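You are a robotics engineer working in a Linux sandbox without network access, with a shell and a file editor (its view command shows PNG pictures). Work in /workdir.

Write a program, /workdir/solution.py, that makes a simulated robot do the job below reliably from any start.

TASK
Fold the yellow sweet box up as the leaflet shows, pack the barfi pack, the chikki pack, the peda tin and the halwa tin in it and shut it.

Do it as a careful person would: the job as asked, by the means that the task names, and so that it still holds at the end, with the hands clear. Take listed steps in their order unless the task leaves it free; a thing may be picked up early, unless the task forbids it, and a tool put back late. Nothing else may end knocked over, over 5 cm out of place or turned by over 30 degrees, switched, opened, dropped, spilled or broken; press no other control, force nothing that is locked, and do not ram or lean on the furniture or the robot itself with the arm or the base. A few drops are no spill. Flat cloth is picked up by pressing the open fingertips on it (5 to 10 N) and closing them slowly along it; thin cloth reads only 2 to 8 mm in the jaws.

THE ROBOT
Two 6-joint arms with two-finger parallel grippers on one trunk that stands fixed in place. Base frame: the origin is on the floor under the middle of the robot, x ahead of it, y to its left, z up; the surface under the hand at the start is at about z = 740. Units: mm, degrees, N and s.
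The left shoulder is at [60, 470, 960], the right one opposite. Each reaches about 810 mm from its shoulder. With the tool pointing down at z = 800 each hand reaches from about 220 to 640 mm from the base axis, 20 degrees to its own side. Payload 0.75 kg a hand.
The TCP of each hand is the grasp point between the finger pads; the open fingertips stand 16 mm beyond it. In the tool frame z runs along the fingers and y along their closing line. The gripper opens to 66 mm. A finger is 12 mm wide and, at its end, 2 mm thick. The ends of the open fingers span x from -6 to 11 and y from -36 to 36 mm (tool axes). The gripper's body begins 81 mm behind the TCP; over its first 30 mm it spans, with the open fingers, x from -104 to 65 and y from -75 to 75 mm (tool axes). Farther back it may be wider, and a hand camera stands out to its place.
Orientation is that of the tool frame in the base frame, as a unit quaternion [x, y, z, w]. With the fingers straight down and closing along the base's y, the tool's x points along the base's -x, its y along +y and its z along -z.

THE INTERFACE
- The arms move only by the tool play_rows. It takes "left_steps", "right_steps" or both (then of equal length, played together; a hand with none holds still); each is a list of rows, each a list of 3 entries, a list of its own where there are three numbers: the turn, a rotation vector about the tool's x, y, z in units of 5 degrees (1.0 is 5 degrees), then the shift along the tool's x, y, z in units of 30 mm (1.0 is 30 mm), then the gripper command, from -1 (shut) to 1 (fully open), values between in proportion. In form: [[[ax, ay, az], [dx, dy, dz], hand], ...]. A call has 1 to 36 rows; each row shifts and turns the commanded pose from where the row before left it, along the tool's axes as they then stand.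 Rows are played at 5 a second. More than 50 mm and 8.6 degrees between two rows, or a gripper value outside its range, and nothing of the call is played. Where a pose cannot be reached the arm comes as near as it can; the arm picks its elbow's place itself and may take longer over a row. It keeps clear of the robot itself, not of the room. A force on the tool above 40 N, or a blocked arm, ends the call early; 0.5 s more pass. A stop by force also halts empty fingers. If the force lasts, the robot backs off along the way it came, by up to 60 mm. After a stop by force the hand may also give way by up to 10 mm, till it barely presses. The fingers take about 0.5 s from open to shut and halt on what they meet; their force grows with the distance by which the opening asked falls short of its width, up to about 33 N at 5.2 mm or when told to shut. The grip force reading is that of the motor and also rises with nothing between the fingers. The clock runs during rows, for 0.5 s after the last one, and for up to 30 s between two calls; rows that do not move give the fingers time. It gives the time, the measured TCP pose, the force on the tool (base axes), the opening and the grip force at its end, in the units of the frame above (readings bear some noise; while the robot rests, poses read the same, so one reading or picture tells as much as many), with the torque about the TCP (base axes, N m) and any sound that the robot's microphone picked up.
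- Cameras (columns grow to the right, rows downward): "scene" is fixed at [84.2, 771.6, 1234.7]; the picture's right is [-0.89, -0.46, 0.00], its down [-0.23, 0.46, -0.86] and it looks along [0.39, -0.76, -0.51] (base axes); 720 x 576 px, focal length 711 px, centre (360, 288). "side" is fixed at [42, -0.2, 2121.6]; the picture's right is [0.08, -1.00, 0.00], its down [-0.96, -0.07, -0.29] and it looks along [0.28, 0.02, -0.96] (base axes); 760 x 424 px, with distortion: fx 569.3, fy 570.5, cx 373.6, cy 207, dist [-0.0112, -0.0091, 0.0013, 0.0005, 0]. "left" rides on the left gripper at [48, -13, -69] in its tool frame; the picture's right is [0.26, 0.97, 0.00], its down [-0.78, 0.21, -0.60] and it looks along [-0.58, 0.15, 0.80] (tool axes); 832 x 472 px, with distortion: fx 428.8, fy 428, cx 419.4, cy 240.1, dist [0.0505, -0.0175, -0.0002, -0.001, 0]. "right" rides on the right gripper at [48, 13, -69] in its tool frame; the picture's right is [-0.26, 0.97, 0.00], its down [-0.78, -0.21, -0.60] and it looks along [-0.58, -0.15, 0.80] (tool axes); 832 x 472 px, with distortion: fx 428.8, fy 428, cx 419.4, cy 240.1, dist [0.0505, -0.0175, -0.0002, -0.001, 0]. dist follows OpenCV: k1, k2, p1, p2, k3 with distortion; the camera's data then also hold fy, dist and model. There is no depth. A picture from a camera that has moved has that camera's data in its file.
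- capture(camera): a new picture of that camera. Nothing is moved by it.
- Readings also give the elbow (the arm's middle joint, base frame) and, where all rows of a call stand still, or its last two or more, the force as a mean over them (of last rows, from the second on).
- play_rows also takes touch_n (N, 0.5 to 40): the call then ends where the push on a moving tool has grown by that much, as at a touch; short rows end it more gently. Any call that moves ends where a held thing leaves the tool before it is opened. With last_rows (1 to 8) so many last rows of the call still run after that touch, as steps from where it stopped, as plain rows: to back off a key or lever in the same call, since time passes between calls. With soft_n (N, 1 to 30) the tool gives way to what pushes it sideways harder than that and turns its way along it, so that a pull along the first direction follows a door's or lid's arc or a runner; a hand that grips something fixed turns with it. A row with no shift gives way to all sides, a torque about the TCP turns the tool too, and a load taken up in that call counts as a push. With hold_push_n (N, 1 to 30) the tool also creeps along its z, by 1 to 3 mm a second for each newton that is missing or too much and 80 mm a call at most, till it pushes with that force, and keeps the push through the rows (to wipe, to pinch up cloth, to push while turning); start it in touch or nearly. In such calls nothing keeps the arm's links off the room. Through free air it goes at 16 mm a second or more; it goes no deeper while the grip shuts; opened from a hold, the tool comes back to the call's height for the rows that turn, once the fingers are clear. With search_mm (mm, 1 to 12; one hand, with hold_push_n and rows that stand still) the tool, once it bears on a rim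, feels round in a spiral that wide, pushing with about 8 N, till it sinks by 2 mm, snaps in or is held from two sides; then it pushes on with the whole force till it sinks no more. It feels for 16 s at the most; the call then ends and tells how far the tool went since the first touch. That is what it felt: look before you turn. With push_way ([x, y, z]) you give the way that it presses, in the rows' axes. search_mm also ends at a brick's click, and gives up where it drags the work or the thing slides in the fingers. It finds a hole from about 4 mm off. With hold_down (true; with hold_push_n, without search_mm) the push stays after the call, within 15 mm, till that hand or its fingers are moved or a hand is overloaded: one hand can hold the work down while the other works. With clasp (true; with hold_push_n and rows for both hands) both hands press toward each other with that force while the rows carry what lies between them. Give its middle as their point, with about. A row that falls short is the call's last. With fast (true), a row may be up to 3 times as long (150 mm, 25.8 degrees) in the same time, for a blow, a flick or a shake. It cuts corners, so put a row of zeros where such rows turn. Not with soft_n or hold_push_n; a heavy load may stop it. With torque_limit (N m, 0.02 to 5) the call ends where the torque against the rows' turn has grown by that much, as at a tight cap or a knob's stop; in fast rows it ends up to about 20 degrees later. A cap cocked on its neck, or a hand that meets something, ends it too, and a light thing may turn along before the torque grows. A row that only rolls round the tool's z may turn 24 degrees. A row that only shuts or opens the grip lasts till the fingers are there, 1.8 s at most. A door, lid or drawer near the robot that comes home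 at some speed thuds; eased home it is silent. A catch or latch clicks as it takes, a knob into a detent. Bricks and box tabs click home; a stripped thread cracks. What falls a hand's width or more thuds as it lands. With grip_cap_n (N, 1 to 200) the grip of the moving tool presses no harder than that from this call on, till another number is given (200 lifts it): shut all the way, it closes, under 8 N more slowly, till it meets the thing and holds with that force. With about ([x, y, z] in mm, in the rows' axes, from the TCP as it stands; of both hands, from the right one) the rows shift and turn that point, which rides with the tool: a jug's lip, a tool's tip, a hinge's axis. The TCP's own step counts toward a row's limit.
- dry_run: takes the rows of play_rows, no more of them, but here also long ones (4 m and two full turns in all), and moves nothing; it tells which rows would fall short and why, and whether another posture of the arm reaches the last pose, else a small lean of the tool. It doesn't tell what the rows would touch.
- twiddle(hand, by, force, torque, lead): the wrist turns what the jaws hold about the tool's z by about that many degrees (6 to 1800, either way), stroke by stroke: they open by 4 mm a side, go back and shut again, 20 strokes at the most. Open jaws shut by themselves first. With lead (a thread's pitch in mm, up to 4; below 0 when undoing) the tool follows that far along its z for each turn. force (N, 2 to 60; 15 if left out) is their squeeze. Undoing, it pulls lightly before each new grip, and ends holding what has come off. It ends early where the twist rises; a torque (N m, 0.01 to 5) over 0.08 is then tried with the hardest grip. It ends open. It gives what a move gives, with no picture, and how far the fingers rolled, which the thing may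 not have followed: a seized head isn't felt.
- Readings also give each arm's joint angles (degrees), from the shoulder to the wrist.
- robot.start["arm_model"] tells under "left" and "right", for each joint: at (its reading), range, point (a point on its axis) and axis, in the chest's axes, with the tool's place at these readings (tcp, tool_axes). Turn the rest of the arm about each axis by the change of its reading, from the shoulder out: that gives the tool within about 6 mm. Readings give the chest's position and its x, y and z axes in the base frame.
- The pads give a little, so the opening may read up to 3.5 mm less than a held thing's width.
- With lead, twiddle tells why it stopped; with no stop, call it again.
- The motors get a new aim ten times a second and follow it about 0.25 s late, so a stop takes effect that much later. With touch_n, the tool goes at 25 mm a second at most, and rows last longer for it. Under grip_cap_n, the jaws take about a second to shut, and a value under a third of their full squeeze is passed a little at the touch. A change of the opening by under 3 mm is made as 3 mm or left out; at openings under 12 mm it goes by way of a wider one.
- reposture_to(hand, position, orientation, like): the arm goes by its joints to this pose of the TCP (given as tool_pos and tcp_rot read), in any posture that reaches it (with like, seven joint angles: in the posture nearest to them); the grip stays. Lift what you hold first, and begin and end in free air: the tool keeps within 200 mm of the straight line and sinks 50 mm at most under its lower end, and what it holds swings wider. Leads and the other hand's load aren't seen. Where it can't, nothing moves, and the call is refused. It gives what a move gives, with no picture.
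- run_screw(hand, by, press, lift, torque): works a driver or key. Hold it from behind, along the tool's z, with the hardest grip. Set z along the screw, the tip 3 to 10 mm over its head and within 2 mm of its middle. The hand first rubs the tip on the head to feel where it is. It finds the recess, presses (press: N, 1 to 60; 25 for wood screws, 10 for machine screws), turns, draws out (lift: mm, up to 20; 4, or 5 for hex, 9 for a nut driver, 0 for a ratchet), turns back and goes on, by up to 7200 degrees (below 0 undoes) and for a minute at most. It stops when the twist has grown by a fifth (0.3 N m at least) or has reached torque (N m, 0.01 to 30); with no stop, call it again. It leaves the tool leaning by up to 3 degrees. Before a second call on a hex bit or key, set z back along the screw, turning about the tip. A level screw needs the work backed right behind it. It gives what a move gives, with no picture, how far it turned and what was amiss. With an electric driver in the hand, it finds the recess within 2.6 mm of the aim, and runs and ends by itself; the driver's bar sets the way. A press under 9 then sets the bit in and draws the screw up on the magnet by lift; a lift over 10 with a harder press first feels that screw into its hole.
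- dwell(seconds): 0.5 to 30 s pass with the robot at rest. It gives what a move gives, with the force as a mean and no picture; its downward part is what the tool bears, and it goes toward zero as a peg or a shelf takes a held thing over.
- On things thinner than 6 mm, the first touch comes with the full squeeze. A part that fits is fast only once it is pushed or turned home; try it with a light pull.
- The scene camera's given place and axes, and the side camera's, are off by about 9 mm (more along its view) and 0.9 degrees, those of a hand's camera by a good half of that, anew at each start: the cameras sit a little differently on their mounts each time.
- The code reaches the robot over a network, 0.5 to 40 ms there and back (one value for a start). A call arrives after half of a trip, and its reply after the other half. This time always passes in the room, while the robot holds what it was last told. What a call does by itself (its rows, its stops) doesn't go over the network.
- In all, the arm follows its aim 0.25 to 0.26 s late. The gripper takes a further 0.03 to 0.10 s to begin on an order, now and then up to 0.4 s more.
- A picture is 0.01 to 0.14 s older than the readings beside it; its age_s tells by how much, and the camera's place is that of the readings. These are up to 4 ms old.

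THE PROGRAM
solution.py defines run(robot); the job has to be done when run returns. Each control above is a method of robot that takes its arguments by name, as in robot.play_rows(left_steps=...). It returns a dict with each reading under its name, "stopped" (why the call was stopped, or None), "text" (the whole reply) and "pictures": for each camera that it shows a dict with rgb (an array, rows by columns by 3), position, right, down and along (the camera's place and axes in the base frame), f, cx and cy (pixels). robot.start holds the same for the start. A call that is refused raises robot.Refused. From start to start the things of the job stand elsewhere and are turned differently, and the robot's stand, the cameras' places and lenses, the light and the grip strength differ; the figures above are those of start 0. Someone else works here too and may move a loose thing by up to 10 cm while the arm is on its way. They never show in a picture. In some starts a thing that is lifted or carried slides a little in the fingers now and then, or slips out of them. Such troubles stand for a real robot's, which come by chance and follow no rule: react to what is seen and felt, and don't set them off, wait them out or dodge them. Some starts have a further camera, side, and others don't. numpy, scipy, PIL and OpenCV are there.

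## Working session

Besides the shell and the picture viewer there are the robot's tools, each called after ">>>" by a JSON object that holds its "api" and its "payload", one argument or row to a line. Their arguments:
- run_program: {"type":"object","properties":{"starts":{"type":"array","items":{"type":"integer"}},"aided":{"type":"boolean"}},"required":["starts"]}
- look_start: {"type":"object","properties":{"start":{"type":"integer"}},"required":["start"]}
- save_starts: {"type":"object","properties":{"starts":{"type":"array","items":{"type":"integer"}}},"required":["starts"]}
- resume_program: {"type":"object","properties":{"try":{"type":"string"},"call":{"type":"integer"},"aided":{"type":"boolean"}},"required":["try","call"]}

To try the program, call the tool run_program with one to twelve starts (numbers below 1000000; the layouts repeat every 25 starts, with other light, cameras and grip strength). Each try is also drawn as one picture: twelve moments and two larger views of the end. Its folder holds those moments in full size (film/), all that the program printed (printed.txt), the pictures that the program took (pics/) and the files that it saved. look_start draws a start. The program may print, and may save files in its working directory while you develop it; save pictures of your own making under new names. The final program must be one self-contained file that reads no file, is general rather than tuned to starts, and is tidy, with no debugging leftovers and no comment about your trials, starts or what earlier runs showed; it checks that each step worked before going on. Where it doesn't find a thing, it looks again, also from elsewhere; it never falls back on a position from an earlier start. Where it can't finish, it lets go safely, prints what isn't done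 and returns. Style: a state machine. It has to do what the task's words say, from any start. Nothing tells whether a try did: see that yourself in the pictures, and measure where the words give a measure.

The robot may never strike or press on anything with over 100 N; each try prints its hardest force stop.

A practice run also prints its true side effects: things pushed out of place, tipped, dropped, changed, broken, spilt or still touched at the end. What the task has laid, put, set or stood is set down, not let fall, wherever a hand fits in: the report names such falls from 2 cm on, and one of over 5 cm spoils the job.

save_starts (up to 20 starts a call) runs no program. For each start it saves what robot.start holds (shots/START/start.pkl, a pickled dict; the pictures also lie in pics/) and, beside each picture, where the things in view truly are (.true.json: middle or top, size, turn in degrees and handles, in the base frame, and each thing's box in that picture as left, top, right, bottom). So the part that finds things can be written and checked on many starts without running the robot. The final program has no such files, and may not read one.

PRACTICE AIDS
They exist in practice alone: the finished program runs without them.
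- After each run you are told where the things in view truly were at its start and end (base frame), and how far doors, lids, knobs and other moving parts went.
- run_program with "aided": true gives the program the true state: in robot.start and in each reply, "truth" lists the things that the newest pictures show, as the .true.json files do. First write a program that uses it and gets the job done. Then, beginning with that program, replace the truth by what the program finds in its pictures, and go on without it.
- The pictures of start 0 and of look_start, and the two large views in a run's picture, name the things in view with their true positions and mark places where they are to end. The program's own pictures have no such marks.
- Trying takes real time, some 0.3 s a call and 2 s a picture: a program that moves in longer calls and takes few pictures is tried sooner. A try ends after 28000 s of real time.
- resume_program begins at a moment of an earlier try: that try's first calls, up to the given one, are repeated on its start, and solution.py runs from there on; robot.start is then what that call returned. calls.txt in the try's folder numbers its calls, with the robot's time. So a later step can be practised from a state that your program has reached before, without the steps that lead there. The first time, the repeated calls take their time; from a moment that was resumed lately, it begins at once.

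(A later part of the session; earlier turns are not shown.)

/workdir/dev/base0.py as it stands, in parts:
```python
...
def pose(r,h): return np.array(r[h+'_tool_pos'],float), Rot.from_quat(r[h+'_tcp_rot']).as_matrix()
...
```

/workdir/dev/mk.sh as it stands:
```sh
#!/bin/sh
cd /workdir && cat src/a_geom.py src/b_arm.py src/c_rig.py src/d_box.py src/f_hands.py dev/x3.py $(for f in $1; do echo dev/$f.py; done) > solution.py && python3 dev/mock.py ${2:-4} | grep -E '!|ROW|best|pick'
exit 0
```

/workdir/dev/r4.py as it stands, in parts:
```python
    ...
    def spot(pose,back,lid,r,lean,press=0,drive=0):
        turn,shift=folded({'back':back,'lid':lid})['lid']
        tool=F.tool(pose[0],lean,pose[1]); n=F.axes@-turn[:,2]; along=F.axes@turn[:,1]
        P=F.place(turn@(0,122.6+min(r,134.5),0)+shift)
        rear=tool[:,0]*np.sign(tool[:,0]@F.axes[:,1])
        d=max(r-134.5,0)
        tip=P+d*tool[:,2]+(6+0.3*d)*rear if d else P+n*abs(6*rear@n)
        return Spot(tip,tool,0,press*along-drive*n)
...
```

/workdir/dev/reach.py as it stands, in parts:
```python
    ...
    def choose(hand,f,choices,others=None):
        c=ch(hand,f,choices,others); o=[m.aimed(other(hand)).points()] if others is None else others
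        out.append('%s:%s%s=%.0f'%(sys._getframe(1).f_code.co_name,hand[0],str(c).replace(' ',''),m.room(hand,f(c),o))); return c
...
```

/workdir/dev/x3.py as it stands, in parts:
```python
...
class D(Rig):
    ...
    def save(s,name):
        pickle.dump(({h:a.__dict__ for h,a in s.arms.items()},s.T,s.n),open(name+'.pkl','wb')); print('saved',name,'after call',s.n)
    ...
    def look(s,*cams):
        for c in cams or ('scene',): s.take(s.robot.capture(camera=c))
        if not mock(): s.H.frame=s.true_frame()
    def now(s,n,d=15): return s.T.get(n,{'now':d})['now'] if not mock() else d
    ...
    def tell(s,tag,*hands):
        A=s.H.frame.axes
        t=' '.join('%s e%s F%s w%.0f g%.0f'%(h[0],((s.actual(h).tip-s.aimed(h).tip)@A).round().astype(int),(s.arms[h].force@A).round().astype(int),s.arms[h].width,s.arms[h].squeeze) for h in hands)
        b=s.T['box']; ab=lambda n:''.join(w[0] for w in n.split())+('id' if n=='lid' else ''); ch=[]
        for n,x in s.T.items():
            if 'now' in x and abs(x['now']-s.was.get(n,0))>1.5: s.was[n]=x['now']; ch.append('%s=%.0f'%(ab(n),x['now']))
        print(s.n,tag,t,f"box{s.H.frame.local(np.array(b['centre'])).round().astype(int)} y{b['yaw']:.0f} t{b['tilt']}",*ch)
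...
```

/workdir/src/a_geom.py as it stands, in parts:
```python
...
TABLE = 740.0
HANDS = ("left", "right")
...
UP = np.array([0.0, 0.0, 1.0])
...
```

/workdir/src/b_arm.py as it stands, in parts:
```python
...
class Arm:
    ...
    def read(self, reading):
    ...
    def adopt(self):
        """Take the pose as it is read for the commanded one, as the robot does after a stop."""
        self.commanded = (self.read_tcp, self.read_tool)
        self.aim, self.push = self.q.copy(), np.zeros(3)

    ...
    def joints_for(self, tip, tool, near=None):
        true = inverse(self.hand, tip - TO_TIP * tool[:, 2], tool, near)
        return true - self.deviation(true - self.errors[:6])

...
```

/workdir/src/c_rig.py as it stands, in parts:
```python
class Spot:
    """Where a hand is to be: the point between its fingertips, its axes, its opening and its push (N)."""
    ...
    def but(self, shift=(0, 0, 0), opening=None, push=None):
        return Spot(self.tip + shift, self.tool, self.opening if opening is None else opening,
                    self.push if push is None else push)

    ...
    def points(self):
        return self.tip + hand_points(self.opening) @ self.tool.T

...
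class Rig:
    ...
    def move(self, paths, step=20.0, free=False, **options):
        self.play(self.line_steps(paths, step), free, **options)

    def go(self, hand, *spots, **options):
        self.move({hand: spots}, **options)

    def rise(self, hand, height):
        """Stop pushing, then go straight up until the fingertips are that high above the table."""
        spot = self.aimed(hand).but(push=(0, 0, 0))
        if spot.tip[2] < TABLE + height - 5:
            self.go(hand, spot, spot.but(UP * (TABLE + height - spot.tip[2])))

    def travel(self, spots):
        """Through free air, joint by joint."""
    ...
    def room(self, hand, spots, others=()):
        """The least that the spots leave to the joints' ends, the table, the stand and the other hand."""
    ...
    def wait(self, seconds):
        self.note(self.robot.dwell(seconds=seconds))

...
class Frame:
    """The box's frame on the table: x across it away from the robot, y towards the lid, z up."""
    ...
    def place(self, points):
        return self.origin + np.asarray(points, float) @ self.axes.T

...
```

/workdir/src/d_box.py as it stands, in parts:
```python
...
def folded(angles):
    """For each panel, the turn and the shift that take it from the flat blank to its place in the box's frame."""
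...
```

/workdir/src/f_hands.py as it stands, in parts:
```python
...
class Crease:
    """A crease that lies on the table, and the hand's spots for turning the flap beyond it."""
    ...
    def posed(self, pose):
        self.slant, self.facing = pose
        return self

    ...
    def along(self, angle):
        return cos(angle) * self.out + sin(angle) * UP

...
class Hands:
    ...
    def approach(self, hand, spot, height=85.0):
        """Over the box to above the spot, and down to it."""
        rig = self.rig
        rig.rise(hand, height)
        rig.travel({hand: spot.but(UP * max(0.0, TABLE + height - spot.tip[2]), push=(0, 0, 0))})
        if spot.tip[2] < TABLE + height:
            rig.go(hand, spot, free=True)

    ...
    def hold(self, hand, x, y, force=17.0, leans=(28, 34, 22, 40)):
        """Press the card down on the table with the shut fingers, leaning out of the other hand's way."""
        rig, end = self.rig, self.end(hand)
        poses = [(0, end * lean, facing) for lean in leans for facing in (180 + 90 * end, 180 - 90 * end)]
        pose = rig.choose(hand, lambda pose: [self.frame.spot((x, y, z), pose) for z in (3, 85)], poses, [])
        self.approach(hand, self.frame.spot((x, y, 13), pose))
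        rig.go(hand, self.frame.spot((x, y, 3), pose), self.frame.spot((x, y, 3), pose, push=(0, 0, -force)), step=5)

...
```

```bash
cd /workdir; cat > dev/r5.py <<'E'
def on_lid(F,pose,back,lid,r,lean,press=0,drive=0):
    turn,shift=folded({'back':back,'lid':lid})['lid']
    tool=F.tool(pose[0],lean,pose[1]); n=F.axes@-turn[:,2]; along=F.axes@turn[:,1]
    P=F.place(turn@(0,122.6+min(r,134.5),0)+shift)
    rear=tool[:,0]*np.sign(tool[:,0]@F.axes[:,1])
    d=max(r-134.5,0)
    tip=P+d*tool[:,2]+(6+0.3*d)*rear if d else P+n*abs(6*rear@n)
    return Spot(tip,tool,0,press*along-drive*n)
def tuck(m,t0):
    H=m.H; rig=m; F=H.frame; hand=H.back; pose=(0,270); r=60
    def nose(y,z,f=0): return F.spot((0,y,z),(0,-48,180),0,(0,f,0))
    H.approach(H.front,nose(-105,72),130)
    rig.rise(hand,200); a=on_lid(F,pose,90,t0-12,r,32); rig.travel({hand:a.but(UP*(TABLE+200-a.tip[2]))}); rig.go(hand,a,free=True)
    rig.go(hand,on_lid(F,pose,90,t0,r,32),on_lid(F,pose,90,66,r,28,0,2.5),step=6); m.look(); m.tell('held',hand)
    rig.go(H.front,nose(-80,72),nose(-59,74,2),step=6); m.look(); m.tell('tuck',hand,H.front)
    rig.move({hand:[on_lid(F,pose,90,73,r,28,1,4)],H.front:[nose(-60,65,2)]},3); m.look(); m.tell('in',hand,H.front)
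    rig.move({hand:[on_lid(F,pose,90,79,r,28,1,5)],H.front:[nose(-62,62,1)]},3); m.look(); m.tell('in',hand,H.front)
    rig.go(H.front,nose(-90,70),nose(-140,100))
    for f,r in ((6,60),(10,60)):
        rig.go(hand,on_lid(F,pose,90,90,r,25,2,f),step=6); m.look(); m.tell('press',hand)
    rig.wait(8)
    rig.go(hand,on_lid(F,pose,90,90,r,25),on_lid(F,pose,90,90,r,25).but(25*UP),step=6); m.look(); m.tell('off',hand)
    rig.rise(hand,200); m.wait(5); m.look(); m.tell('end')
E
cat > dev/e21.py <<'E'
RESUME='/workdir/runs/051_start4/tucked.pkl'
def run(robot):
    m=D(robot); H=m.H
    for h in HANDS: m.arms[h].read(robot.start); m.arms[h].adopt(); m.arms[h].lost=True
    m.look(); m.tell('start')
    tuck(m,45)
E
dev/mk.sh "r5 e21"; tail -3 runs/051_start4/calls.txt | cut -c1-200
```

```text
296 718.8 s play_rows
297 724.4 s dwell
298 724.4 s capture
```

>>> {"api": "resume_program", "payload": {
  "try": "051_start4",
  "call": 298,
  "aided": true
}}

```text
start 4: the program ran to its end; ended at 764 s after 27 calls; force stops 0; side effects: none; picture: runs/052_start4/film.png
truly, at the start (base frame, mm): yellow sweet box middle [381.0, -28.0, 741.0], turned 13.0 degrees; barfi pack middle [377.0, -422.0, 751.0], turned -134.0 degrees; yellow sweet box inside top [381.0, -26.0, 743.0], turned 13.0 degrees; chikki pack middle [495.0, -452.0, 750.0], turned -146.0 degrees; peda tin middle [536.0, 279.0, 751.0], turned -115.0 degrees; halwa tin middle [580.0, 379.0, 751.0], turned -88.0 degrees; yellow sweet box lid middle [338.0, 157.0, 741.0], turned to -0.0 degrees (shut 90.0, open 0.0); yellow sweet box back wall middle [359.0, 67.0, 741.0], turned to -0.0 degrees (shut 90.0, open 0.0); yellow sweet box left lid wing middle [243.0, 137.0, 741.0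], turned to 0.0 degrees (shut 90.0, open 0.0); yellow sweet box left front ear middle [300.0, -147.0, 741.0], turned to -0.0 degrees (shut 90.0, open 0.0); yellow sweet box left back ear middle [255.0, 42.0, 741.0], turned to 0.0 degrees (shut 90.0, open 0.0); yellow sweet box lid flap middle [318.0, 242.0, 741.0], turned to 0.0 degrees (shut 90.0, open 0.0); yellow sweet box front wall middle [404.0, -122.0, 741.0], turned to -0.0 degrees (shut 90.0, open 0.0); yellow sweet box right lid wing middle [431.0, 182.0, 741.0], turned to 0.0 degrees (shut 90.0, open 0.0); yellow sweet box wall top middle [410.0, -150.0, 741.0], turned to -0.0 degrees (shut 90.0, open 0.0); yellow sweet box inner wall middle [417.0, -178.0, 741.0], turned to -0.0 degrees (shut 90.0, open 0.0)
truly, at the end (base frame, mm): yellow sweet box middle [382.0, -8.0, 741.0], turned -1.0 degrees; barfi pack middle [412.0, -26.0, 754.0], turned 0.0 degrees; yellow sweet box inside top [382.0, -6.0, 743.0], turned -1.0 degrees; chikki pack middle [348.0, -25.0, 753.0], turned -1.0 degrees; peda tin middle [415.0, 25.0, 754.0], turned -126.0 degrees; halwa tin middle [351.0, 26.0, 754.0], turned -88.0 degrees; yellow sweet box wall top middle [381.0, -76.0, 793.0], turned to 83.9 degrees (shut 90.0, open 0.0); yellow sweet box front wall middle [381.0, -79.0, 767.0], turned to 89.5 degrees (shut 90.0, open 0.0); yellow sweet box inner wall middle [381.0, -72.0, 768.0], turned to 95.3 degrees (shut 90.0, open 0.0); yellow sweet box lid flap middle [385.0, 132.0, 890.0], turned to 103.4 degrees (shut 90.0, open 0.0); yellow sweet box left lid wing middle [309.0, 116.0, 835.0], turned to 95.2 degrees (shut 90.0, open 0.0); yellow sweet box right lid wing middle [457.0, 114.0, 834.0], turned to 102.4 degrees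 (shut 90.0, open 0.0); yellow sweet box lid middle [385.0, 132.0, 825.0], turned to 47.1 degrees (shut 90.0, open 0.0); yellow sweet box left side middle [300.0, -6.0, 767.0], turned to 89.5 degrees (shut 90.0, open 0.0); yellow sweet box right side middle [464.0, -9.0, 767.0], turned to 89.6 degrees (shut 90.0, open 0.0); yellow sweet box left back ear middle [330.0, 62.0, 767.0], turned to 88.6 degrees (shut 90.0, open 0.0)
truly, parts that move: yellow sweet box lid turns from 90 (shut) to 0 (open) degrees: -0 at the start, -2.5 to 84.5 on the way, 47.1 at the end; yellow sweet box back wall turns from 90 (shut) to 0 (open) degrees: -0 at the start, -0 to 90.6 on the way, 26.5 at the end; yellow sweet box left lid wing turns from 90 (shut) to 0 (open) degrees: 0 at the start, 0 to 95.2 on the way, 95.2 at the end; yellow sweet box left front ear turns from 90 (shut) to 0 (open) degrees: -0 at the start, -0 to 89.6 on the way, 89.6 at the end; yellow sweet box left back ear turns from 90 (shut) to 0 (open) degrees: 0 at the start, 0 to 90.6 on the way, 88.6 at the end; yellow sweet box lid flap turns from 90 (shut) to 0 (open) degrees: 0 at the start, 0 to 128.3 on the way, 103.4 at the end; yellow sweet box front wall turns from 90 (shut) to 0 (open) degrees: -0 at the start, -0 to 89.5 on the way, 89.5 at the end; yellow sweet box right lid wing turns from 90 (shut) to 0 (open) degrees: 0 at the start, 0 to 109.5 on the way, 102.4 at the end
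288 start  box[0 0 1] y-1 t0 lid=45 bw=91 llw=95 lfe=90 lbe=89 lf=84 fw=90 rlw=102 wt=84 iw=95 rfe=90 rbe=90 ls=90 rs=90
297 held l e[-1  0 -3] F[-6  6  1] w0 g20 box[0 0 1] y-1 t0 lid=51 bw=33 lf=124 rbe=85
299 tuck l e[ 0  0 -4] F[-6  6  1] w0 g19 r e[0 1 2] F[-4 -4  3] w0 g18 box[0 0 1] y-1 t0
301 in l e[-1  1 -3] F[-5  6  4] w0 g19 r e[-2  1  1] F[ 0 -1  2] w0 g17 box[0 0 1] y-1 t0 lid=56 bw=29
303 in l e[-1  0 -3] F[-2  4  4] w0 g20 r e[-1  1  2] F[1 1 3] w0 g17 box[0 0 1] y-1 t0 lid=66 bw=21
306 press l e[-1  3 -7] F[-4  7  4] w0 g19 box[0 0 1] y-1 t0 lid=77 bw=12
308 press l e[ -3   6 -13] F[ 2 -1  5] w0 g19 box[0 0 1] y-1 t0 lid=83 bw=7 lf=126
311 off l e[ 0  1 -3] F[ 1 -1 -5] w0 g20 box[0 0 1] y-1 t0 lid=55 bw=26 lf=103
314 end  box[0 0 1] y-1 t0 lid=47
```

```bash
cd /workdir; cat > dev/e21.py <<'E'
RESUME='/workdir/runs/051_start4/tucked.pkl'
def run(robot):
    m=D(robot); H=m.H; rig=m; F=H.frame; hand=H.back; pose=(0,270); r=72
    def nose(y,z,f=0): return F.spot((0,y,z),(0,-48,180),0,(0,f,0))
    rig.go(hand,on_lid(F,pose,90,66,r,28,0,2),step=6); m.look(); m.tell('held',hand)
    rig.go(H.front,nose(-76,58),nose(-95,62),nose(-95,72),step=6)
    rig.go(H.front,nose(-80,72),nose(-59,74,2),step=6); m.look(); m.tell('tuck',hand,H.front)
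    rig.move({hand:[on_lid(F,pose,90,73,r,28,1,3)],H.front:[nose(-60,65,2)]},3); m.look(); m.tell('in',hand,H.front)
    rig.move({hand:[on_lid(F,pose,90,79,r,28,1,4)],H.front:[nose(-62,62,1)]},3); m.look(); m.tell('in',hand,H.front)
    rig.go(H.front,nose(-90,70),nose(-140,100))
    for f in (6,10):
        rig.go(hand,on_lid(F,pose,90,90,r,25,2,f),step=6); m.look(); m.tell('press',hand)
    rig.wait(8)
    rig.go(hand,on_lid(F,pose,90,90,r,25),on_lid(F,pose,90,90,r,25).but(25*UP),step=6); m.look(); m.tell('off',hand)
    rig.rise(hand,200); m.wait(5); m.look(); m.tell('end')
E
dev/mk.sh "r5 e21"
```

```text
(no output)
```

>>> {"api": "resume_program", "payload": {
  "try": "051_start4",
  "call": 287,
  "aided": true
}}

```text
start 4: the program ran to its end; ended at 733 s after 20 calls; force stops 0; side effects: none; picture: runs/053_start4/film.png
truly, at the start (base frame, mm): yellow sweet box middle [381.0, -28.0, 741.0], turned 13.0 degrees; barfi pack middle [377.0, -422.0, 751.0], turned -134.0 degrees; yellow sweet box inside top [381.0, -26.0, 743.0], turned 13.0 degrees; chikki pack middle [495.0, -452.0, 750.0], turned -146.0 degrees; peda tin middle [536.0, 279.0, 751.0], turned -115.0 degrees; halwa tin middle [580.0, 379.0, 751.0], turned -88.0 degrees; yellow sweet box lid middle [338.0, 157.0, 741.0], turned to -0.0 degrees (shut 90.0, open 0.0); yellow sweet box back wall middle [359.0, 67.0, 741.0], turned to -0.0 degrees (shut 90.0, open 0.0); yellow sweet box left lid wing middle [243.0, 137.0, 741.0], turned to 0.0 degrees (shut 90.0, open 0.0); yellow sweet box left front ear middle [300.0, -147.0, 741.0], turned to -0.0 degrees (shut 90.0, open 0.0); yellow sweet box left back ear middle [255.0, 42.0, 741.0], turned to 0.0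 degrees (shut 90.0, open 0.0); yellow sweet box lid flap middle [318.0, 242.0, 741.0], turned to 0.0 degrees (shut 90.0, open 0.0); yellow sweet box front wall middle [404.0, -122.0, 741.0], turned to -0.0 degrees (shut 90.0, open 0.0); yellow sweet box right lid wing middle [431.0, 182.0, 741.0], turned to 0.0 degrees (shut 90.0, open 0.0); yellow sweet box wall top middle [410.0, -150.0, 741.0], turned to -0.0 degrees (shut 90.0, open 0.0); yellow sweet box inner wall middle [417.0, -178.0, 741.0], turned to -0.0 degrees (shut 90.0, open 0.0)
truly, at the end (base frame, mm): yellow sweet box middle [383.0, -9.0, 741.0], turned -1.0 degrees; barfi pack middle [411.0, -27.0, 754.0], turned 0.0 degrees; yellow sweet box inside top [384.0, -7.0, 743.0], turned -1.0 degrees; chikki pack middle [349.0, -26.0, 753.0], turned -1.0 degrees; peda tin middle [416.0, 24.0, 754.0], turned -126.0 degrees; halwa tin middle [353.0, 25.0, 754.0], turned -88.0 degrees; yellow sweet box lid flap middle [385.0, 62.0, 906.0], turned to 102.1 degrees (shut 90.0, open 0.0); yellow sweet box wall top middle [382.0, -78.0, 793.0], turned to 83.9 degrees (shut 90.0, open 0.0); yellow sweet box front wall middle [382.0, -81.0, 767.0], turned to 89.5 degrees (shut 90.0, open 0.0); yellow sweet box inner wall middle [382.0, -74.0, 768.0], turned to 95.2 degrees (shut 90.0, open 0.0); yellow sweet box lid middle [385.0, 89.0, 847.0], turned to 46.6 degrees (shut 90.0, open 0.0); yellow sweet box right lid wing middle [458.0, 68.0, 848.0], turned to 102.5 degrees (shut 90.0, open 0.0); yellow sweet box left lid wing middle [310.0, 71.0, 848.0], turned to 95.2 degrees (shut 90.0, open 0.0); yellow sweet box left side middle [302.0, -7.0, 767.0], turned to 89.5 degrees (shut 90.0, open 0.0); yellow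 sweet box right side middle [465.0, -11.0, 767.0], turned to 89.6 degrees (shut 90.0, open 0.0); yellow sweet box left back ear middle [332.0, 61.0, 767.0], turned to 88.4 degrees (shut 90.0, open 0.0)
truly, parts that move: yellow sweet box lid turns from 90 (shut) to 0 (open) degrees: -0 at the start, -2.5 to 81.2 on the way, 46.6 at the end; yellow sweet box back wall turns from 90 (shut) to 0 (open) degrees: -0 at the start, -0 to 90.6 on the way, 88 at the end; yellow sweet box left lid wing turns from 90 (shut) to 0 (open) degrees: 0 at the start, 0 to 95.2 on the way, 95.2 at the end; yellow sweet box left front ear turns from 90 (shut) to 0 (open) degrees: -0 at the start, -0 to 89.6 on the way, 89.6 at the end; yellow sweet box left back ear turns from 90 (shut) to 0 (open) degrees: 0 at the start, 0 to 90.6 on the way, 88.4 at the end; yellow sweet box lid flap turns from 90 (shut) to 0 (open) degrees: 0 at the start, 0 to 102.1 on the way, 102.1 at the end; yellow sweet box front wall turns from 90 (shut) to 0 (open) degrees: -0 at the start, -0 to 89.5 on the way, 89.5 at the end; yellow sweet box right lid wing turns from 90 (shut) to 0 (open) degrees: 0 at the start, 0 to 113.2 on the way, 102.5 at the end
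289 held l e[-1  0 -2] F[ 8 -8 -2] w0 g20 box[0 0 1] y-2 t0 lid=65 bw=90 llw=95 lfe=90 lbe=90 lf=88 fw=90 rlw=102 wt=84 iw=95 rfe=90 rbe=90 ls=90 rs=90
292 tuck l e[-1  0 -1] F[ 6 -7 -2] w0 g20 r e[1 1 2] F[-4 -6  2] w0 g18 box[0 0 1] y-2 t0 lf=100
294 in l e[ 0  0 -2] F[-6  7  2] w0 g19 r e[0 1 2] F[1 0 3] w0 g18 box[0 0 1] y-2 t0 lid=72 lf=102
296 in l e[-1  0 -1] F[-7  8  7] w0 g19 r e[0 1 2] F[0 1 2] w0 g17 box[0 0 1] y-2 t0 lid=76
299 press l e[ 2 -4 11] F[-8 11 18] w0 g20 box[0 0 1] y-1 t0
301 press l e[ 2 -3 11] F[-4  4 21] w0 g20 box[0 0 1] y-1 t0
304 off l e[ 1  0 -2] F[ 1  0 -5] w0 g20 box[0 0 1] y-1 t0 lid=70 bw=88
307 end  box[0 0 1] y-1 t0 lid=47
```

```bash
cd /workdir; cat > dev/e22.py <<'E'
RESUME='/workdir/runs/049_start4/flap.pkl'
def lift(m,wing):
    H=m.H; rig=m; F=H.frame; hand=H.back
    c=Crease(F,(-77.1,185),(-1,0),42.5)
    def spot(pose,back,opening,r=17):
        c.posed(pose)
        turn,shift=folded({'back':back})['lid']
        return Spot(F.place(turn@(c.point+1.5*UP+r*c.along(wing))+shift),F.axes@turn@F.axes.T@c.tool(90-wing),opening)
    H.hold(H.front,25,-15,leans=(28,22))
    pose=rig.choose(hand,lambda pose:[spot(pose,b,0) for b in (0,20,40,60)],[(sl,f) for sl in (30,35,40) for f in (90,270)]); print('pick',pose)
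    first=spot(pose,0,40)
    H.approach(hand,first.but(-55*first.tool[:,2]))
    rig.go(hand,first,first.but(opening=0),first.but(opening=0),step=10,grip_cap_n=12); m.tell('grip',hand)
    rig.go(hand,*[spot(pose,b,0) for b in (15,30,45,60)],step=10); m.look(); m.tell('up',hand,H.front)
    last=spot(pose,60,40)
    rig.go(hand,last,last.but(-60*last.tool[:,2]),grip_cap_n=200); m.look(); m.tell('off',hand)
def run(robot):
    m=D(robot); H=m.H; rig=m; hand=H.back
    lift(m,m.now('left lid wing',68)); rig.rise(hand,200); m.look(); m.tell('lifted'); F=H.frame
    b0=m.now('back wall',28); t0=m.now('lid',0)
    def rest(z,f=0,y=-69): return F.spot((0,y,z),(0,-36,180),0,(0,0,-f))
    H.approach(H.front,rest(64)); rig.go(H.front,rest(55),rest(54.5,16),step=5); m.tell('holder',H.front)
    pose=(0,270)
    K=[(b0,t0,134.5+25,45,-1,0),(b0+10,t0+3,134.5+25,45,-1.5,1),(62,6,134.5+15,42,-1,1.5),(86,10,110,40,0,1.5),(90,25,90,35,0,2),(90,35,85,35,0,2),(90,42,80,35,0,2),(90,50,75,30,1,2),(90,60,72,28,2,3),(90,72,72,26,2,4),(90,79,72,25,2,4)]
    a=on_lid(F,pose,*K[0]).but(push=(0,0,0)); out=a.but(F.axes@(0,14,0))
    rig.travel({hand:out.but(UP*(TABLE+200-out.tip[2]))}); rig.go(hand,out,free=True)
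    for i,k in enumerate(K):
        rig.go(hand,on_lid(F,pose,*k),step=8)
        if i>1: m.look('left' if i>3 else 'scene','right'); m.tell('k%d,%d'%k[:2],hand,H.front)
        if i==4: m.save('upright')
    rig.go(H.front,rest(57,0,-72),rest(70,0,-110),rest(100,0,-140))
    for f in (6,10):
        rig.go(hand,on_lid(F,pose,90,90,72,25,2,f),step=6); m.look('left','right'); m.tell('press',hand)
    rig.wait(8); a=on_lid(F,pose,90,90,72,25)
    rig.go(hand,a,a.but(25*UP),step=6); m.look('left','right'); m.tell('off',hand)
    rig.rise(hand,200); m.wait(5); m.look(); m.tell('end')
E
dev/mk.sh "r5 e22"
```

```text
pick (40, 90)
  !call 205 hands 166 table 46 margin 6 x 155 approach lift
  !call 207 hands 222 table 46 margin 12 x 169 go approach
  !call 208 hands 196 table 20 margin 7 x 172 go lift
  !call 209 hands 85 table 38 margin -9 x 187 go lift
```

```bash
cd /workdir; sed -i 's/@c.tool(90-wing),opening)/@c.tool(10),opening)/; s/for b in (0,20,40,60)\]/for b in (0,20,40,54)]/; s/(15,30,45,60)/(15,30,45,54)/; s/last=spot(pose,60,40)/last=spot(pose,54,40)/' dev/e22.py; dev/mk.sh "r5 e22"
```

```text
pick (40, 270)
```

>>> {"api": "resume_program", "payload": {
  "try": "049_start4",
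  "call": 200,
  "aided": true
}}

```text
start 4: the program crashed; ended at 542 s after 21 calls; force stops 1, the hardest at 40 N; side effects: sweet box roll is still touched; picture: runs/054_start4/film.png
truly, at the start (base frame, mm): yellow sweet box middle [381.0, -28.0, 741.0], turned 13.0 degrees; barfi pack middle [377.0, -422.0, 751.0], turned -134.0 degrees; yellow sweet box inside top [381.0, -26.0, 743.0], turned 13.0 degrees; chikki pack middle [495.0, -452.0, 750.0], turned -146.0 degrees; peda tin middle [536.0, 279.0, 751.0], turned -115.0 degrees; halwa tin middle [580.0, 379.0, 751.0], turned -88.0 degrees; yellow sweet box lid middle [338.0, 157.0, 741.0], turned to -0.0 degrees (shut 90.0, open 0.0); yellow sweet box back wall middle [359.0, 67.0, 741.0], turned to -0.0 degrees (shut 90.0, open 0.0); yellow sweet box left lid wing middle [243.0, 137.0, 741.0], turned to 0.0 degrees (shut 90.0, open 0.0); yellow sweet box left front ear middle [300.0, -147.0, 741.0], turned to -0.0 degrees (shut 90.0, open 0.0); yellow sweet box left back ear middle [255.0, 42.0, 741.0], turned to 0.0 degrees (shut 90.0, open 0.0); yellow sweet box lid flap middle [318.0, 242.0, 741.0], turned to 0.0 degrees (shut 90.0, open 0.0); yellow sweet box front wall middle [404.0, -122.0, 741.0], turned to -0.0 degrees (shut 90.0, open 0.0); yellow sweet box right lid wing middle [431.0, 182.0, 741.0], turned to 0.0 degrees (shut 90.0, open 0.0); yellow sweet box wall top middle [410.0, -150.0, 741.0], turned to -0.0 degrees (shut 90.0, open 0.0); yellow sweet box inner wall middle [417.0, -178.0, 741.0], turned to -0.0 degrees (shut 90.0, open 0.0)
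truly, at the end (base frame, mm): yellow sweet box middle [392.0, -76.0, 741.0], turned 4.0 degrees; barfi pack middle [377.0, -422.0, 751.0], turned -134.0 degrees; yellow sweet box inside top [392.0, -75.0, 743.0], turned 4.0 degrees; chikki pack middle [495.0, -452.0, 750.0], turned -146.0 degrees; peda tin middle [536.0, 279.0, 751.0], turned -115.0 degrees; halwa tin middle [580.0, 379.0, 751.0], turned -88.0 degrees; yellow sweet box wall top middle [397.0, -145.0, 793.0], turned to 81.3 degrees (shut 90.0, open 0.0); yellow sweet box front wall middle [397.0, -148.0, 767.0], turned to 89.5 degrees (shut 90.0, open 0.0); yellow sweet box inner wall middle [397.0, -141.0, 768.0], turned to 97.8 degrees (shut 90.0, open 0.0); yellow sweet box lid flap middle [376.0, 169.0, 790.0], turned to 102.6 degrees (shut 90.0, open 0.0); yellow sweet box right front ear middle [449.0, -141.0, 767.0], turned to 89.6 degrees (shut 90.0, open 0.0); yellow sweet box lid middle [380.0, 111.0, 761.0], turned to -2.0 degrees (shut 90.0, open 0.0); yellow sweet box left side middle [311.0, -82.0, 767.0], turned to 90.1 degrees (shut 90.0, open 0.0); yellow sweet box right lid wing middle [465.0, 117.0, 778.0], turned to 65.1 degrees (shut 90.0, open 0.0); yellow sweet box right side middle [474.0, -71.0, 767.0], turned to 89.8 degrees (shut 90.0, open 0.0); yellow sweet box left lid wing middle [296.0, 106.0, 779.0], turned to 68.4 degrees (shut 90.0, open 0.0)
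truly, parts that move: yellow sweet box lid turns from 90 (shut) to 0 (open) degrees: -0 at the start, -2 to 7.6 on the way, -2 at the end; yellow sweet box back wall turns from 90 (shut) to 0 (open) degrees: -0 at the start, -1.5 to 46.9 on the way, 10.5 at the end; yellow sweet box left lid wing turns from 90 (shut) to 0 (open) degrees: 0 at the start, 0 to 122.3 on the way, 68.4 at the end; yellow sweet box left front ear turns from 90 (shut) to 0 (open) degrees: -0 at the start, -0 to 89.6 on the way, 89.6 at the end; yellow sweet box left back ear turns from 90 (shut) to 0 (open) degrees: 0 at the start, 0 to 88.2 on the way, 88.1 at the end; yellow sweet box lid flap turns from 90 (shut) to 0 (open) degrees: 0 at the start, 0 to 172 on the way, 102.6 at the end; yellow sweet box front wall turns from 90 (shut) to 0 (open) degrees: -0 at the start, -0 to 89.6 on the way, 89.5 at the end; yellow sweet box right lid wing turns from 90 (shut) to 0 (open) degrees: 0 at the start, 0 to 116.4 on the way, 65.1 at the end
pick (40, 270)
207 grip l e[ 2 -2  1] F[-1  1  2] w2 g13 box[-2 -4  3] y3 t2 llw=79 lfe=90 lbe=88 lf=103 fw=90 rlw=65 wt=81 iw=99 rfe=90 rbe=84 ls=90 rs=91
209 up l e[1 3 0] F[-4 13  0] w2 g13 r e[-3  0 -1] F[ 2  2 25] w0 g20 box[0 0 3] y4 t1 lid=8 bw=47 rbe=87
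211 off l e[-2 -1 -3] F[ 1 -1 -4] w40 g0 box[0 0 3] y4 t1 lid=-2 bw=10 llw=68 rbe=85
213 lifted  box[0 0 2] y4 t1 iw=98
217 holder r e[-1 -1 -3] F[ 3  1 22] w0 g20 box[ 1 -1  2] y4 t1
  !call 220 hands 319 table 0 margin 42 x 291 go run
  !call 221 hands 314 table 0 margin 42 x 292 go run
221 >> ['stopped in row 3 (left hand): the force on the tool passed its limit at 40 N (the readings are from after the stop); the commanded pose is now the mea']
Traceback (most recent call last):
  File "solution.py", line 747, in run
    rig.go(hand,on_lid(F,pose,*k),step=8)
    ~~~~~~^^^^^^^^^^^^^^^^^^^^^^^^^^^^^^^
  File "solution.py", line 312, in go
    self.move({hand: spots}, **options)
    ~~~~~~~~~^^^^^^^^^^^^^^^^^^^^^^^^^^
  File "solution.py", line 309, in move
    self.play(self.line_steps(paths, step), free, **options)
    ~~~~~~~~~^^^^^^^^^^^^^^^^^^^^^^^^^^^^^^^^^^^^^^^^^^^^^^^
  File "solution.py", line 679, in play
    Rig.play(s,steps,free and not mock(),**o)
    ~~~~~~~~^^^^^^^^^^^^^^^^^^^^^^^^^^^^^^^^^
  File "solution.py", line 303, in play
    raise Stopped(self.reply["stopped"] or "a pose was out of reach")
<run_path>.Stopped: stopped in row 3 (left hand): the force on the tool passed its limit at 40 N (the readings are from after the stop); the commanded pose is now the measured one
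```

```bash
cd /workdir; cat >> dev/r5.py <<'E'
def slide(m,goal):
    H=m.H; rig=m; hand=H.front; start=H.frame
    def spot(F,pose,z,opening): return F.spot((0,-68.2,z),pose,opening)
    pose=rig.choose(hand,lambda p:[spot(F,p,z,40) for F in (start,goal) for z in (32,85)],[(lx,0,f) for lx in (0,-10,-20) for f in (180,0)]); print('pick',pose)
    H.approach(hand,spot(start,pose,32,44))
    rig.go(hand,spot(start,pose,32,0),spot(start,pose,32,0),grip_cap_n=12)
    rig.go(hand,spot(goal,pose,32,0),step=10)
    rig.go(hand,spot(goal,pose,32,44),spot(goal,pose,32,44),spot(goal,pose,85,44),grip_cap_n=200)
    H.frame=goal
E
python3 - <<'E'
p='/workdir/dev/e22.py'; s=open(p).read()
s=s.replace("for b in (0,20,40,54)],[(sl,f) for sl in (30,35,40)","for b in (0,20,40,60,85)],[(sl,f) for sl in (35,40,45)").replace("(15,30,45,54)],step=10);","(15,30,45,60,75,85)],step=10); rig.wait(6);").replace("last=spot(pose,54,40)","last=spot(pose,85,40)")
s=s.replace("    lift(m,m.now","    slide(m,Frame(375,10,0,1)); m.tell('slid'); m.look(); m.tell('look')\n    lift(m,m.now").replace("m.tell('lifted');","m.tell('lifted'); m.save('lifted');")
open(p,'w').write(s)
E
dev/mk.sh "r5 e22"
```

```text
pick (0, 0, 180)
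pick (45, 270)
  !call 217 hands 29 table 46 margin -18 x 190 go lift
  !call 219 hands 38 table 46 margin -23 x 188 go rise
  !call 221 hands 32 table 46 margin -23 x 188 go rise
  !call 222 hands 33 table 115 margin -23 x 188 approach run
  !call 223 hands 50 table 94 margin -23 x 188 go approach
  !call 224 hands 62 table 85 margin -23 x 188 go run
  !call 225 hands 49 table 85 margin -21 x 196 run <module>
```

```bash
cd /workdir; cat > dev/e18.py <<'E'
RESUME='/workdir/runs/049_start4/flap.pkl'
def run(robot):
    m=D(robot); H=m.H
    for gx,gy in ((375,10),(400,10),(400,30)):
     F=Frame(gx,gy,0,1); H.frame=F; hold=F.spot((25,-15,3),(0,-28,90)).points()
     for sx in (-1,1):
      c=Crease(F,(sx*77.1,185),(sx,0),42.5)
      def spot(pose,back,tilt):
        c.posed(pose); turn,shift=folded({'back':back})['lid']
        return Spot(F.place(turn@(c.point+18*UP)+shift),F.axes@turn@F.axes.T@c.tool(tilt),0)
      for tilt in (0,10):
        for f in (90,270):
            print('best',gx,gy,sx,tilt,f,[int(m.room(L,[spot((42,f),b,tilt)],[hold])) for b in (0,20,40,60,70,80,85)],m.arms[L].joints_for(spot((42,f),85,tilt).tip,spot((42,f),85,tilt).tool).round())
E
dev/mk.sh "e18"
```

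```text
best 375 10 -1 0 90 [20, 27, 50, 50, 30, 10, -5] [ 67.  63.  33. -22. 124. -27.]
best 375 10 -1 0 270 [17, 27, 41, 24, 21, 10, -5] [ 67.  63.  33. -22. 124. 153.]
best 375 10 -1 10 90 [-10, 12, 32, 32, 32, 19, 5] [ 70.  58.  43. -27. 116. -33.]
best 375 10 -1 10 270 [12, 12, 33, 27, 27, 19, 5] [ 70.  58.  43. -27. 116. 147.]
best 375 10 1 0 90 [20, 53, 50, 18, -12, -13, -13] [ 55.  72.  15. -33. 126. -45.]
best 375 10 1 0 270 [17, 53, 50, 18, -12, -12, -12] [ 55.  72.  15. -33. 126. 135.]
best 375 10 1 10 90 [15, 61, 42, 4, -12, -12, -15] [ 53.  72.  15. -27. 130. -36.]
best 375 10 1 10 270 [12, 61, 42, 4, -12, -12, -15] [ 53.  72.  15. -27. 130. 144.]
best 400 10 -1 0 90 [20, 31, 64, 51, 30, 6, -15] [ 65.  70.  17. -26. 130. -33.]
best 400 10 -1 0 270 [17, 31, 46, 27, 25, 6, -15] [ 65.  70.  17. -26. 130. 147.]
best 400 10 -1 10 90 [-2, 15, 54, 57, 38, 17, 2] [ 68.  61.  36. -29. 118. -37.]
best 400 10 -1 10 270 [12, 15, 43, 31, 31, 17, 2] [ 68.  61.  36. -29. 118. 143.]
best 400 10 1 0 90 [20, 57, 43, 5, -12, -13, -13] [ 53.  72.  15. -34. 125. -47.]
best 400 10 1 0 270 [17, 57, 43, 5, -12, -12, -12] [ 53.  72.  15. -34. 125. 133.]
best 400 10 1 10 90 [15, 54, 34, -12, -12, -12, -14] [ 52.  72.  15. -28. 130. -38.]
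best 400 10 1 10 270 [12, 54, 34, -12, -12, -12, -14] [ 52.  72.  15. -28. 130. 142.]
best 400 30 -1 0 90 [20, 31, 62, 56, 30, 14, 0] [ 64.  59.  39. -24. 120. -29.]
best 400 30 -1 0 270 [17, 31, 49, 29, 25, 14, 0] [ 64.  59.  39. -24. 120. 151.]
best 400 30 -1 10 90 [-4, 15, 52, 57, 38, 23, 11] [ 67.  55.  49. -28. 112. -35.]
best 400 30 -1 10 270 [12, 15, 46, 32, 31, 23, 11] [ 67.  55.  49. -28. 112. 145.]
best 400 30 1 0 90 [20, 57, 47, 15, -12, -13, -13] [ 52.  72.  15. -34. 125. -48.]
best 400 30 1 0 270 [17, 57, 47, 15, -12, -12, -12] [ 52.  72.  15. -34. 125. 132.]
best 400 30 1 10 90 [15, 56, 39, 0, -12, -12, -13] [ 50.  72.  15. -29. 129. -39.]
best 400 30 1 10 270 [12, 56, 39, 0, -12, -12, -13] [ 50.  72.  15. -29. 129. 141.]
```

```bash
cd /workdir; sed -i 's/Frame(375,10,0,1)/Frame(400,35,0,1)/; s/for sl in (35,40,45)/for sl in (42,)/' dev/e22.py; sed -i 's/^    pose=(0,270)$/    pose=(0,270); lean=35/; s/134.5+25,45/134.5+25,lean/g; s/134.5+15,42/134.5+15,lean/; s/110,40/110,lean/' dev/e22.py; dev/mk.sh "r5 e22"
```

```text
pick (0, 0, 180)
pick (42, 270)
  !call 217 hands 27 table 46 margin -16 x 216 go lift
  !call 219 hands 30 table 46 margin -23 x 214 go rise
  !call 221 hands 27 table 46 margin -23 x 214 go rise
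  !call 222 hands 25 table 115 margin -23 x 214 approach run
  !call 223 hands 40 table 94 margin -23 x 214 go approach
  !call 224 hands 53 table 85 margin -23 x 214 go run
  !call 225 hands 41 table 85 margin -21 x 222 run <module>
```

```bash
cd /workdir; sed -i 's/rig.go(hand,last,last.but(-60\*last.tool\[:,2\]),grip_cap_n=200)/rig.go(hand,last,last,Spot(last.tip+50*UP,spot(pose,55,40).tool,40),grip_cap_n=200)/' dev/e22.py; dev/mk.sh "r5 e22"
```

```text
pick (0, 0, 180)
pick (42, 270)
```

>>> {"api": "resume_program", "payload": {
  "try": "049_start4",
  "call": 200,
  "aided": true
}}

```text
start 4: the program ran to its end; ended at 602 s after 69 calls; force stops 0; side effects: none; picture: runs/055_start4/film.png
truly, at the start (base frame, mm): yellow sweet box middle [381.0, -28.0, 741.0], turned 13.0 degrees; barfi pack middle [377.0, -422.0, 751.0], turned -134.0 degrees; yellow sweet box inside top [381.0, -26.0, 743.0], turned 13.0 degrees; chikki pack middle [495.0, -452.0, 750.0], turned -146.0 degrees; peda tin middle [536.0, 279.0, 751.0], turned -115.0 degrees; halwa tin middle [580.0, 379.0, 751.0], turned -88.0 degrees; yellow sweet box lid middle [338.0, 157.0, 741.0], turned to -0.0 degrees (shut 90.0, open 0.0); yellow sweet box back wall middle [359.0, 67.0, 741.0], turned to -0.0 degrees (shut 90.0, open 0.0); yellow sweet box left lid wing middle [243.0, 137.0, 741.0], turned to 0.0 degrees (shut 90.0, open 0.0); yellow sweet box left front ear middle [300.0, -147.0, 741.0], turned to -0.0 degrees (shut 90.0, open 0.0); yellow sweet box left back ear middle [255.0, 42.0, 741.0], turned to 0.0 degrees (shut 90.0, open 0.0); yellow sweet box lid flap middle [318.0, 242.0, 741.0], turned to 0.0 degrees (shut 90.0, open 0.0);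 yellow sweet box front wall middle [404.0, -122.0, 741.0], turned to -0.0 degrees (shut 90.0, open 0.0); yellow sweet box right lid wing middle [431.0, 182.0, 741.0], turned to 0.0 degrees (shut 90.0, open 0.0); yellow sweet box wall top middle [410.0, -150.0, 741.0], turned to -0.0 degrees (shut 90.0, open 0.0); yellow sweet box inner wall middle [417.0, -178.0, 741.0], turned to -0.0 degrees (shut 90.0, open 0.0)
truly, at the end (base frame, mm): yellow sweet box middle [404.0, -27.0, 741.0], turned 0.0 degrees; barfi pack middle [377.0, -422.0, 751.0], turned -134.0 degrees; yellow sweet box inside top [404.0, -25.0, 743.0], turned 0.0 degrees; chikki pack middle [495.0, -452.0, 750.0], turned -146.0 degrees; peda tin middle [536.0, 279.0, 751.0], turned -115.0 degrees; halwa tin middle [580.0, 379.0, 751.0], turned -88.0 degrees; yellow sweet box lid flap middle [404.0, 24.0, 901.0], turned to 101.1 degrees (shut 90.0, open 0.0); yellow sweet box wall top middle [403.0, -95.0, 793.0], turned to 79.4 degrees (shut 90.0, open 0.0); yellow sweet box front wall middle [403.0, -99.0, 767.0], turned to 89.5 degrees (shut 90.0, open 0.0); yellow sweet box inner wall middle [403.0, -91.0, 769.0], turned to 99.6 degrees (shut 90.0, open 0.0); yellow sweet box lid middle [404.0, 60.0, 846.0], turned to 53.3 degrees (shut 90.0, open 0.0); yellow sweet box left lid wing middle [308.0, 59.0, 849.0], turned to 0.7 degrees (shut 90.0, open 0.0); yellow sweet box right lid wing middle [500.0, 59.0, 849.0], turned to -0.2 degrees (shut 90.0, open 0.0); yellow sweet box left side middle [322.0, -26.0, 767.0], turned to 89.1 degrees (shut 90.0, open 0.0); yellow sweet box right side middle [486.0, -27.0, 767.0], turned to 89.1 degrees (shut 90.0, open 0.0); yellow sweet box back wall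 middle [404.0, 61.0, 762.0], turned to 51.3 degrees (shut 90.0, open 0.0)
truly, parts that move: yellow sweet box lid turns from 90 (shut) to 0 (open) degrees: -0 at the start, -1 to 89.3 on the way, 53.3 at the end; yellow sweet box back wall turns from 90 (shut) to 0 (open) degrees: -0 at the start, -1.4 to 91.3 on the way, 51.3 at the end; yellow sweet box left lid wing turns from 90 (shut) to 0 (open) degrees: 0 at the start, -18.7 to 79.2 on the way, 0.7 at the end; yellow sweet box left front ear turns from 90 (shut) to 0 (open) degrees: -0 at the start, -0 to 89.7 on the way, 89.7 at the end; yellow sweet box left back ear turns from 90 (shut) to 0 (open) degrees: 0 at the start, 0 to 89 on the way, 89 at the end; yellow sweet box lid flap turns from 90 (shut) to 0 (open) degrees: 0 at the start, 0 to 102.8 on the way, 101.1 at the end; yellow sweet box front wall turns from 90 (shut) to 0 (open) degrees: -0 at the start, -0 to 90.5 on the way, 89.5 at the end; yellow sweet box right lid wing turns from 90 (shut) to 0 (open) degrees: 0 at the start, -18.7 to 65.1 on the way, -0.2 at the end
pick (0, 0, 180)
206 slid  box[ 1 -1  2] y0 t0 llw=68 lfe=90 lbe=88 lf=103 fw=90 rlw=65 wt=77 iw=102 rfe=90 rbe=84 ls=90 rs=91
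207 look  box[0 0 2] y0 t0
pick (42, 270)
213 grip l e[ 4 -2 -2] F[0 0 3] w2 g13 box[-2 -4  4] y0 t2 llw=79 wt=80 iw=100
216 up l e[1 0 4] F[-4 10  6] w2 g13 r e[-5 -2 -2] F[ 1  3 24] w0 g19 box[0 0 1] y1 t0 lid=3 bw=81 lf=101 rbe=89
218 off l e[-2 -1 -2] F[  5 -11  -1] w40 g0 box[0 0 1] y1 t0 lid=-0 bw=35 llw=68 rbe=86
220 lifted  box[0 0 1] y1 t0
saved lifted after call 220
224 holder r e[-1 -2 -4] F[ 2  2 22] w0 g19 box[ 1 -1  2] y1 t0
231 k62,6 l e[-1 -1  0] F[ 1  0 -4] w0 g18 r e[-1 -3 -3] F[ 0  0 22] w0 g19 box[0 0 3] y1 t1 lid=3 bw=63 rbe=88
234 k86,10 l e[0 0 1] F[-6  5  1] w0 g18 r e[-1 -3 -3] F[ 0 -2 22] w0 g18 box[0 0 4] y1 t2 lid=6 bw=87
237 k90,25 l e[1 0 0] F[-6  6  2] w0 g18 r e[-1 -3 -4] F[ 0 -1 23] w0 g20 box[0 0 4] y1 t2 lid=21 bw=90
saved upright after call 237
240 k90,35 l e[ 1 -2  1] F[-5  6  2] w0 g19 r e[-1 -3 -4] F[-1 -1 21] w0 g19 box[0 0 3] y1 t1 lid=33
243 k90,42 l e[ 1 -2  1] F[-5  6  3] w0 g18 r e[-1 -3 -4] F[ 0  0 21] w0 g19 box[0 0 3] y1 t1 lid=40 rbe=90
246 k90,50 l e[ 2 -2 11] F[-9 11 14] w0 g18 r e[-1 -4 -4] F[ 0  0 22] w0 g19 box[0 0 4] y1 t2 lid=42 llw=63 rlw=62 rbe=101
249 k90,60 l e[ 7 -2 13] F[-4  6 10] w0 g18 r e[ 2 -5 -4] F[ 1 -2 22] w0 g19 box[0 0 1] y-2 t0 lid=48 llw=47 rlw=47 rbe=108
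252 k90,72 l e[ 6 -4 10] F[-1  1  8] w0 g18 r e[ 2 -6 -4] F[ 0 -1 24] w0 g19 box[0 0 1] y-2 t0 lid=61 llw=24 rlw=24 rbe=113 rs=89
255 k90,79 l e[ 3 -2  3] F[-4  4  5] w0 g18 r e[ 2 -6 -4] F[ 1 -2 22] w0 g20 box[0 0 1] y-2 t0 lid=72 llw=11 rlw=11 rbe=107
259 press l e[ 1 -2  1] F[-1  3  8] w0 g18 box[0 0 1] y-2 t0 lid=86 llw=-10 rlw=-10 rbe=96 ls=89
262 press l e[ 0  0 -2] F[ 5 -4 10] w0 g18 box[0 0 1] y-2 t0 lid=88 llw=-14 rlw=-14
266 off l e[ 1  0 -2] F[ 1 -2 -4] w0 g18 box[0 0 1] y-1 t0 lid=75 bw=82 llw=1 rlw=-0
269 end  box[0 0 1] y0 t0 lid=53 bw=51
```

```bash
cd /workdir; cat > dev/e23.py <<'E'
RESUME='/workdir/runs/050_start4/raised.pkl'
def run(robot):
    m=D(robot); H=m.H; rig=m; hand=H.back; F=H.frame
    b0=m.now('back wall',33); t0=m.now('lid',0)
    def rest(z,f=0,y=-69): return F.spot((0,y,z),(0,-36,180),0,(0,0,-f))
    H.approach(H.front,rest(64)); rig.go(H.front,rest(55),rest(54.5,16),step=5); m.tell('holder',H.front)
    pose=(0,270); lean=35
    K=[(b0,t0,134.5+25,lean,-1,0),(b0+10,t0+3,134.5+25,lean,-1.5,1),(62,6,134.5+15,lean,-1,1.5),(86,10,110,lean,0,1.5),(90,25,90,35,0,2),(90,42,80,35,0,2),(90,60,72,28,2,3),(90,72,72,26,2,4),(90,79,72,25,2,4)]
    a=on_lid(F,pose,*K[0]).but(push=(0,0,0)); out=a.but(F.axes@(0,14,0))
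    rig.rise(hand,200); rig.travel({hand:out.but(UP*(TABLE+200-out.tip[2]))}); rig.go(hand,out,free=True)
    rig.go(hand,*[on_lid(F,pose,*k) for k in K],step=8); m.look('left','right'); m.tell('k',hand,H.front)
    rig.go(H.front,rest(57,0,-72),rest(70,0,-110),rest(100,0,-140))
    for f in (6,12):
        rig.go(hand,on_lid(F,pose,90,90,72,25,2,f),step=6); m.look('left','right'); m.tell('press',hand)
    rig.wait(8); a=on_lid(F,pose,90,90,72,25)
    rig.go(hand,a,a.but(25*UP),step=3); m.look('left','right'); m.tell('off',hand)
    rig.rise(hand,200); m.wait(5); m.look(); m.tell('end')
E
dev/mk.sh "r5 e23"
```

```text
(no output)
```

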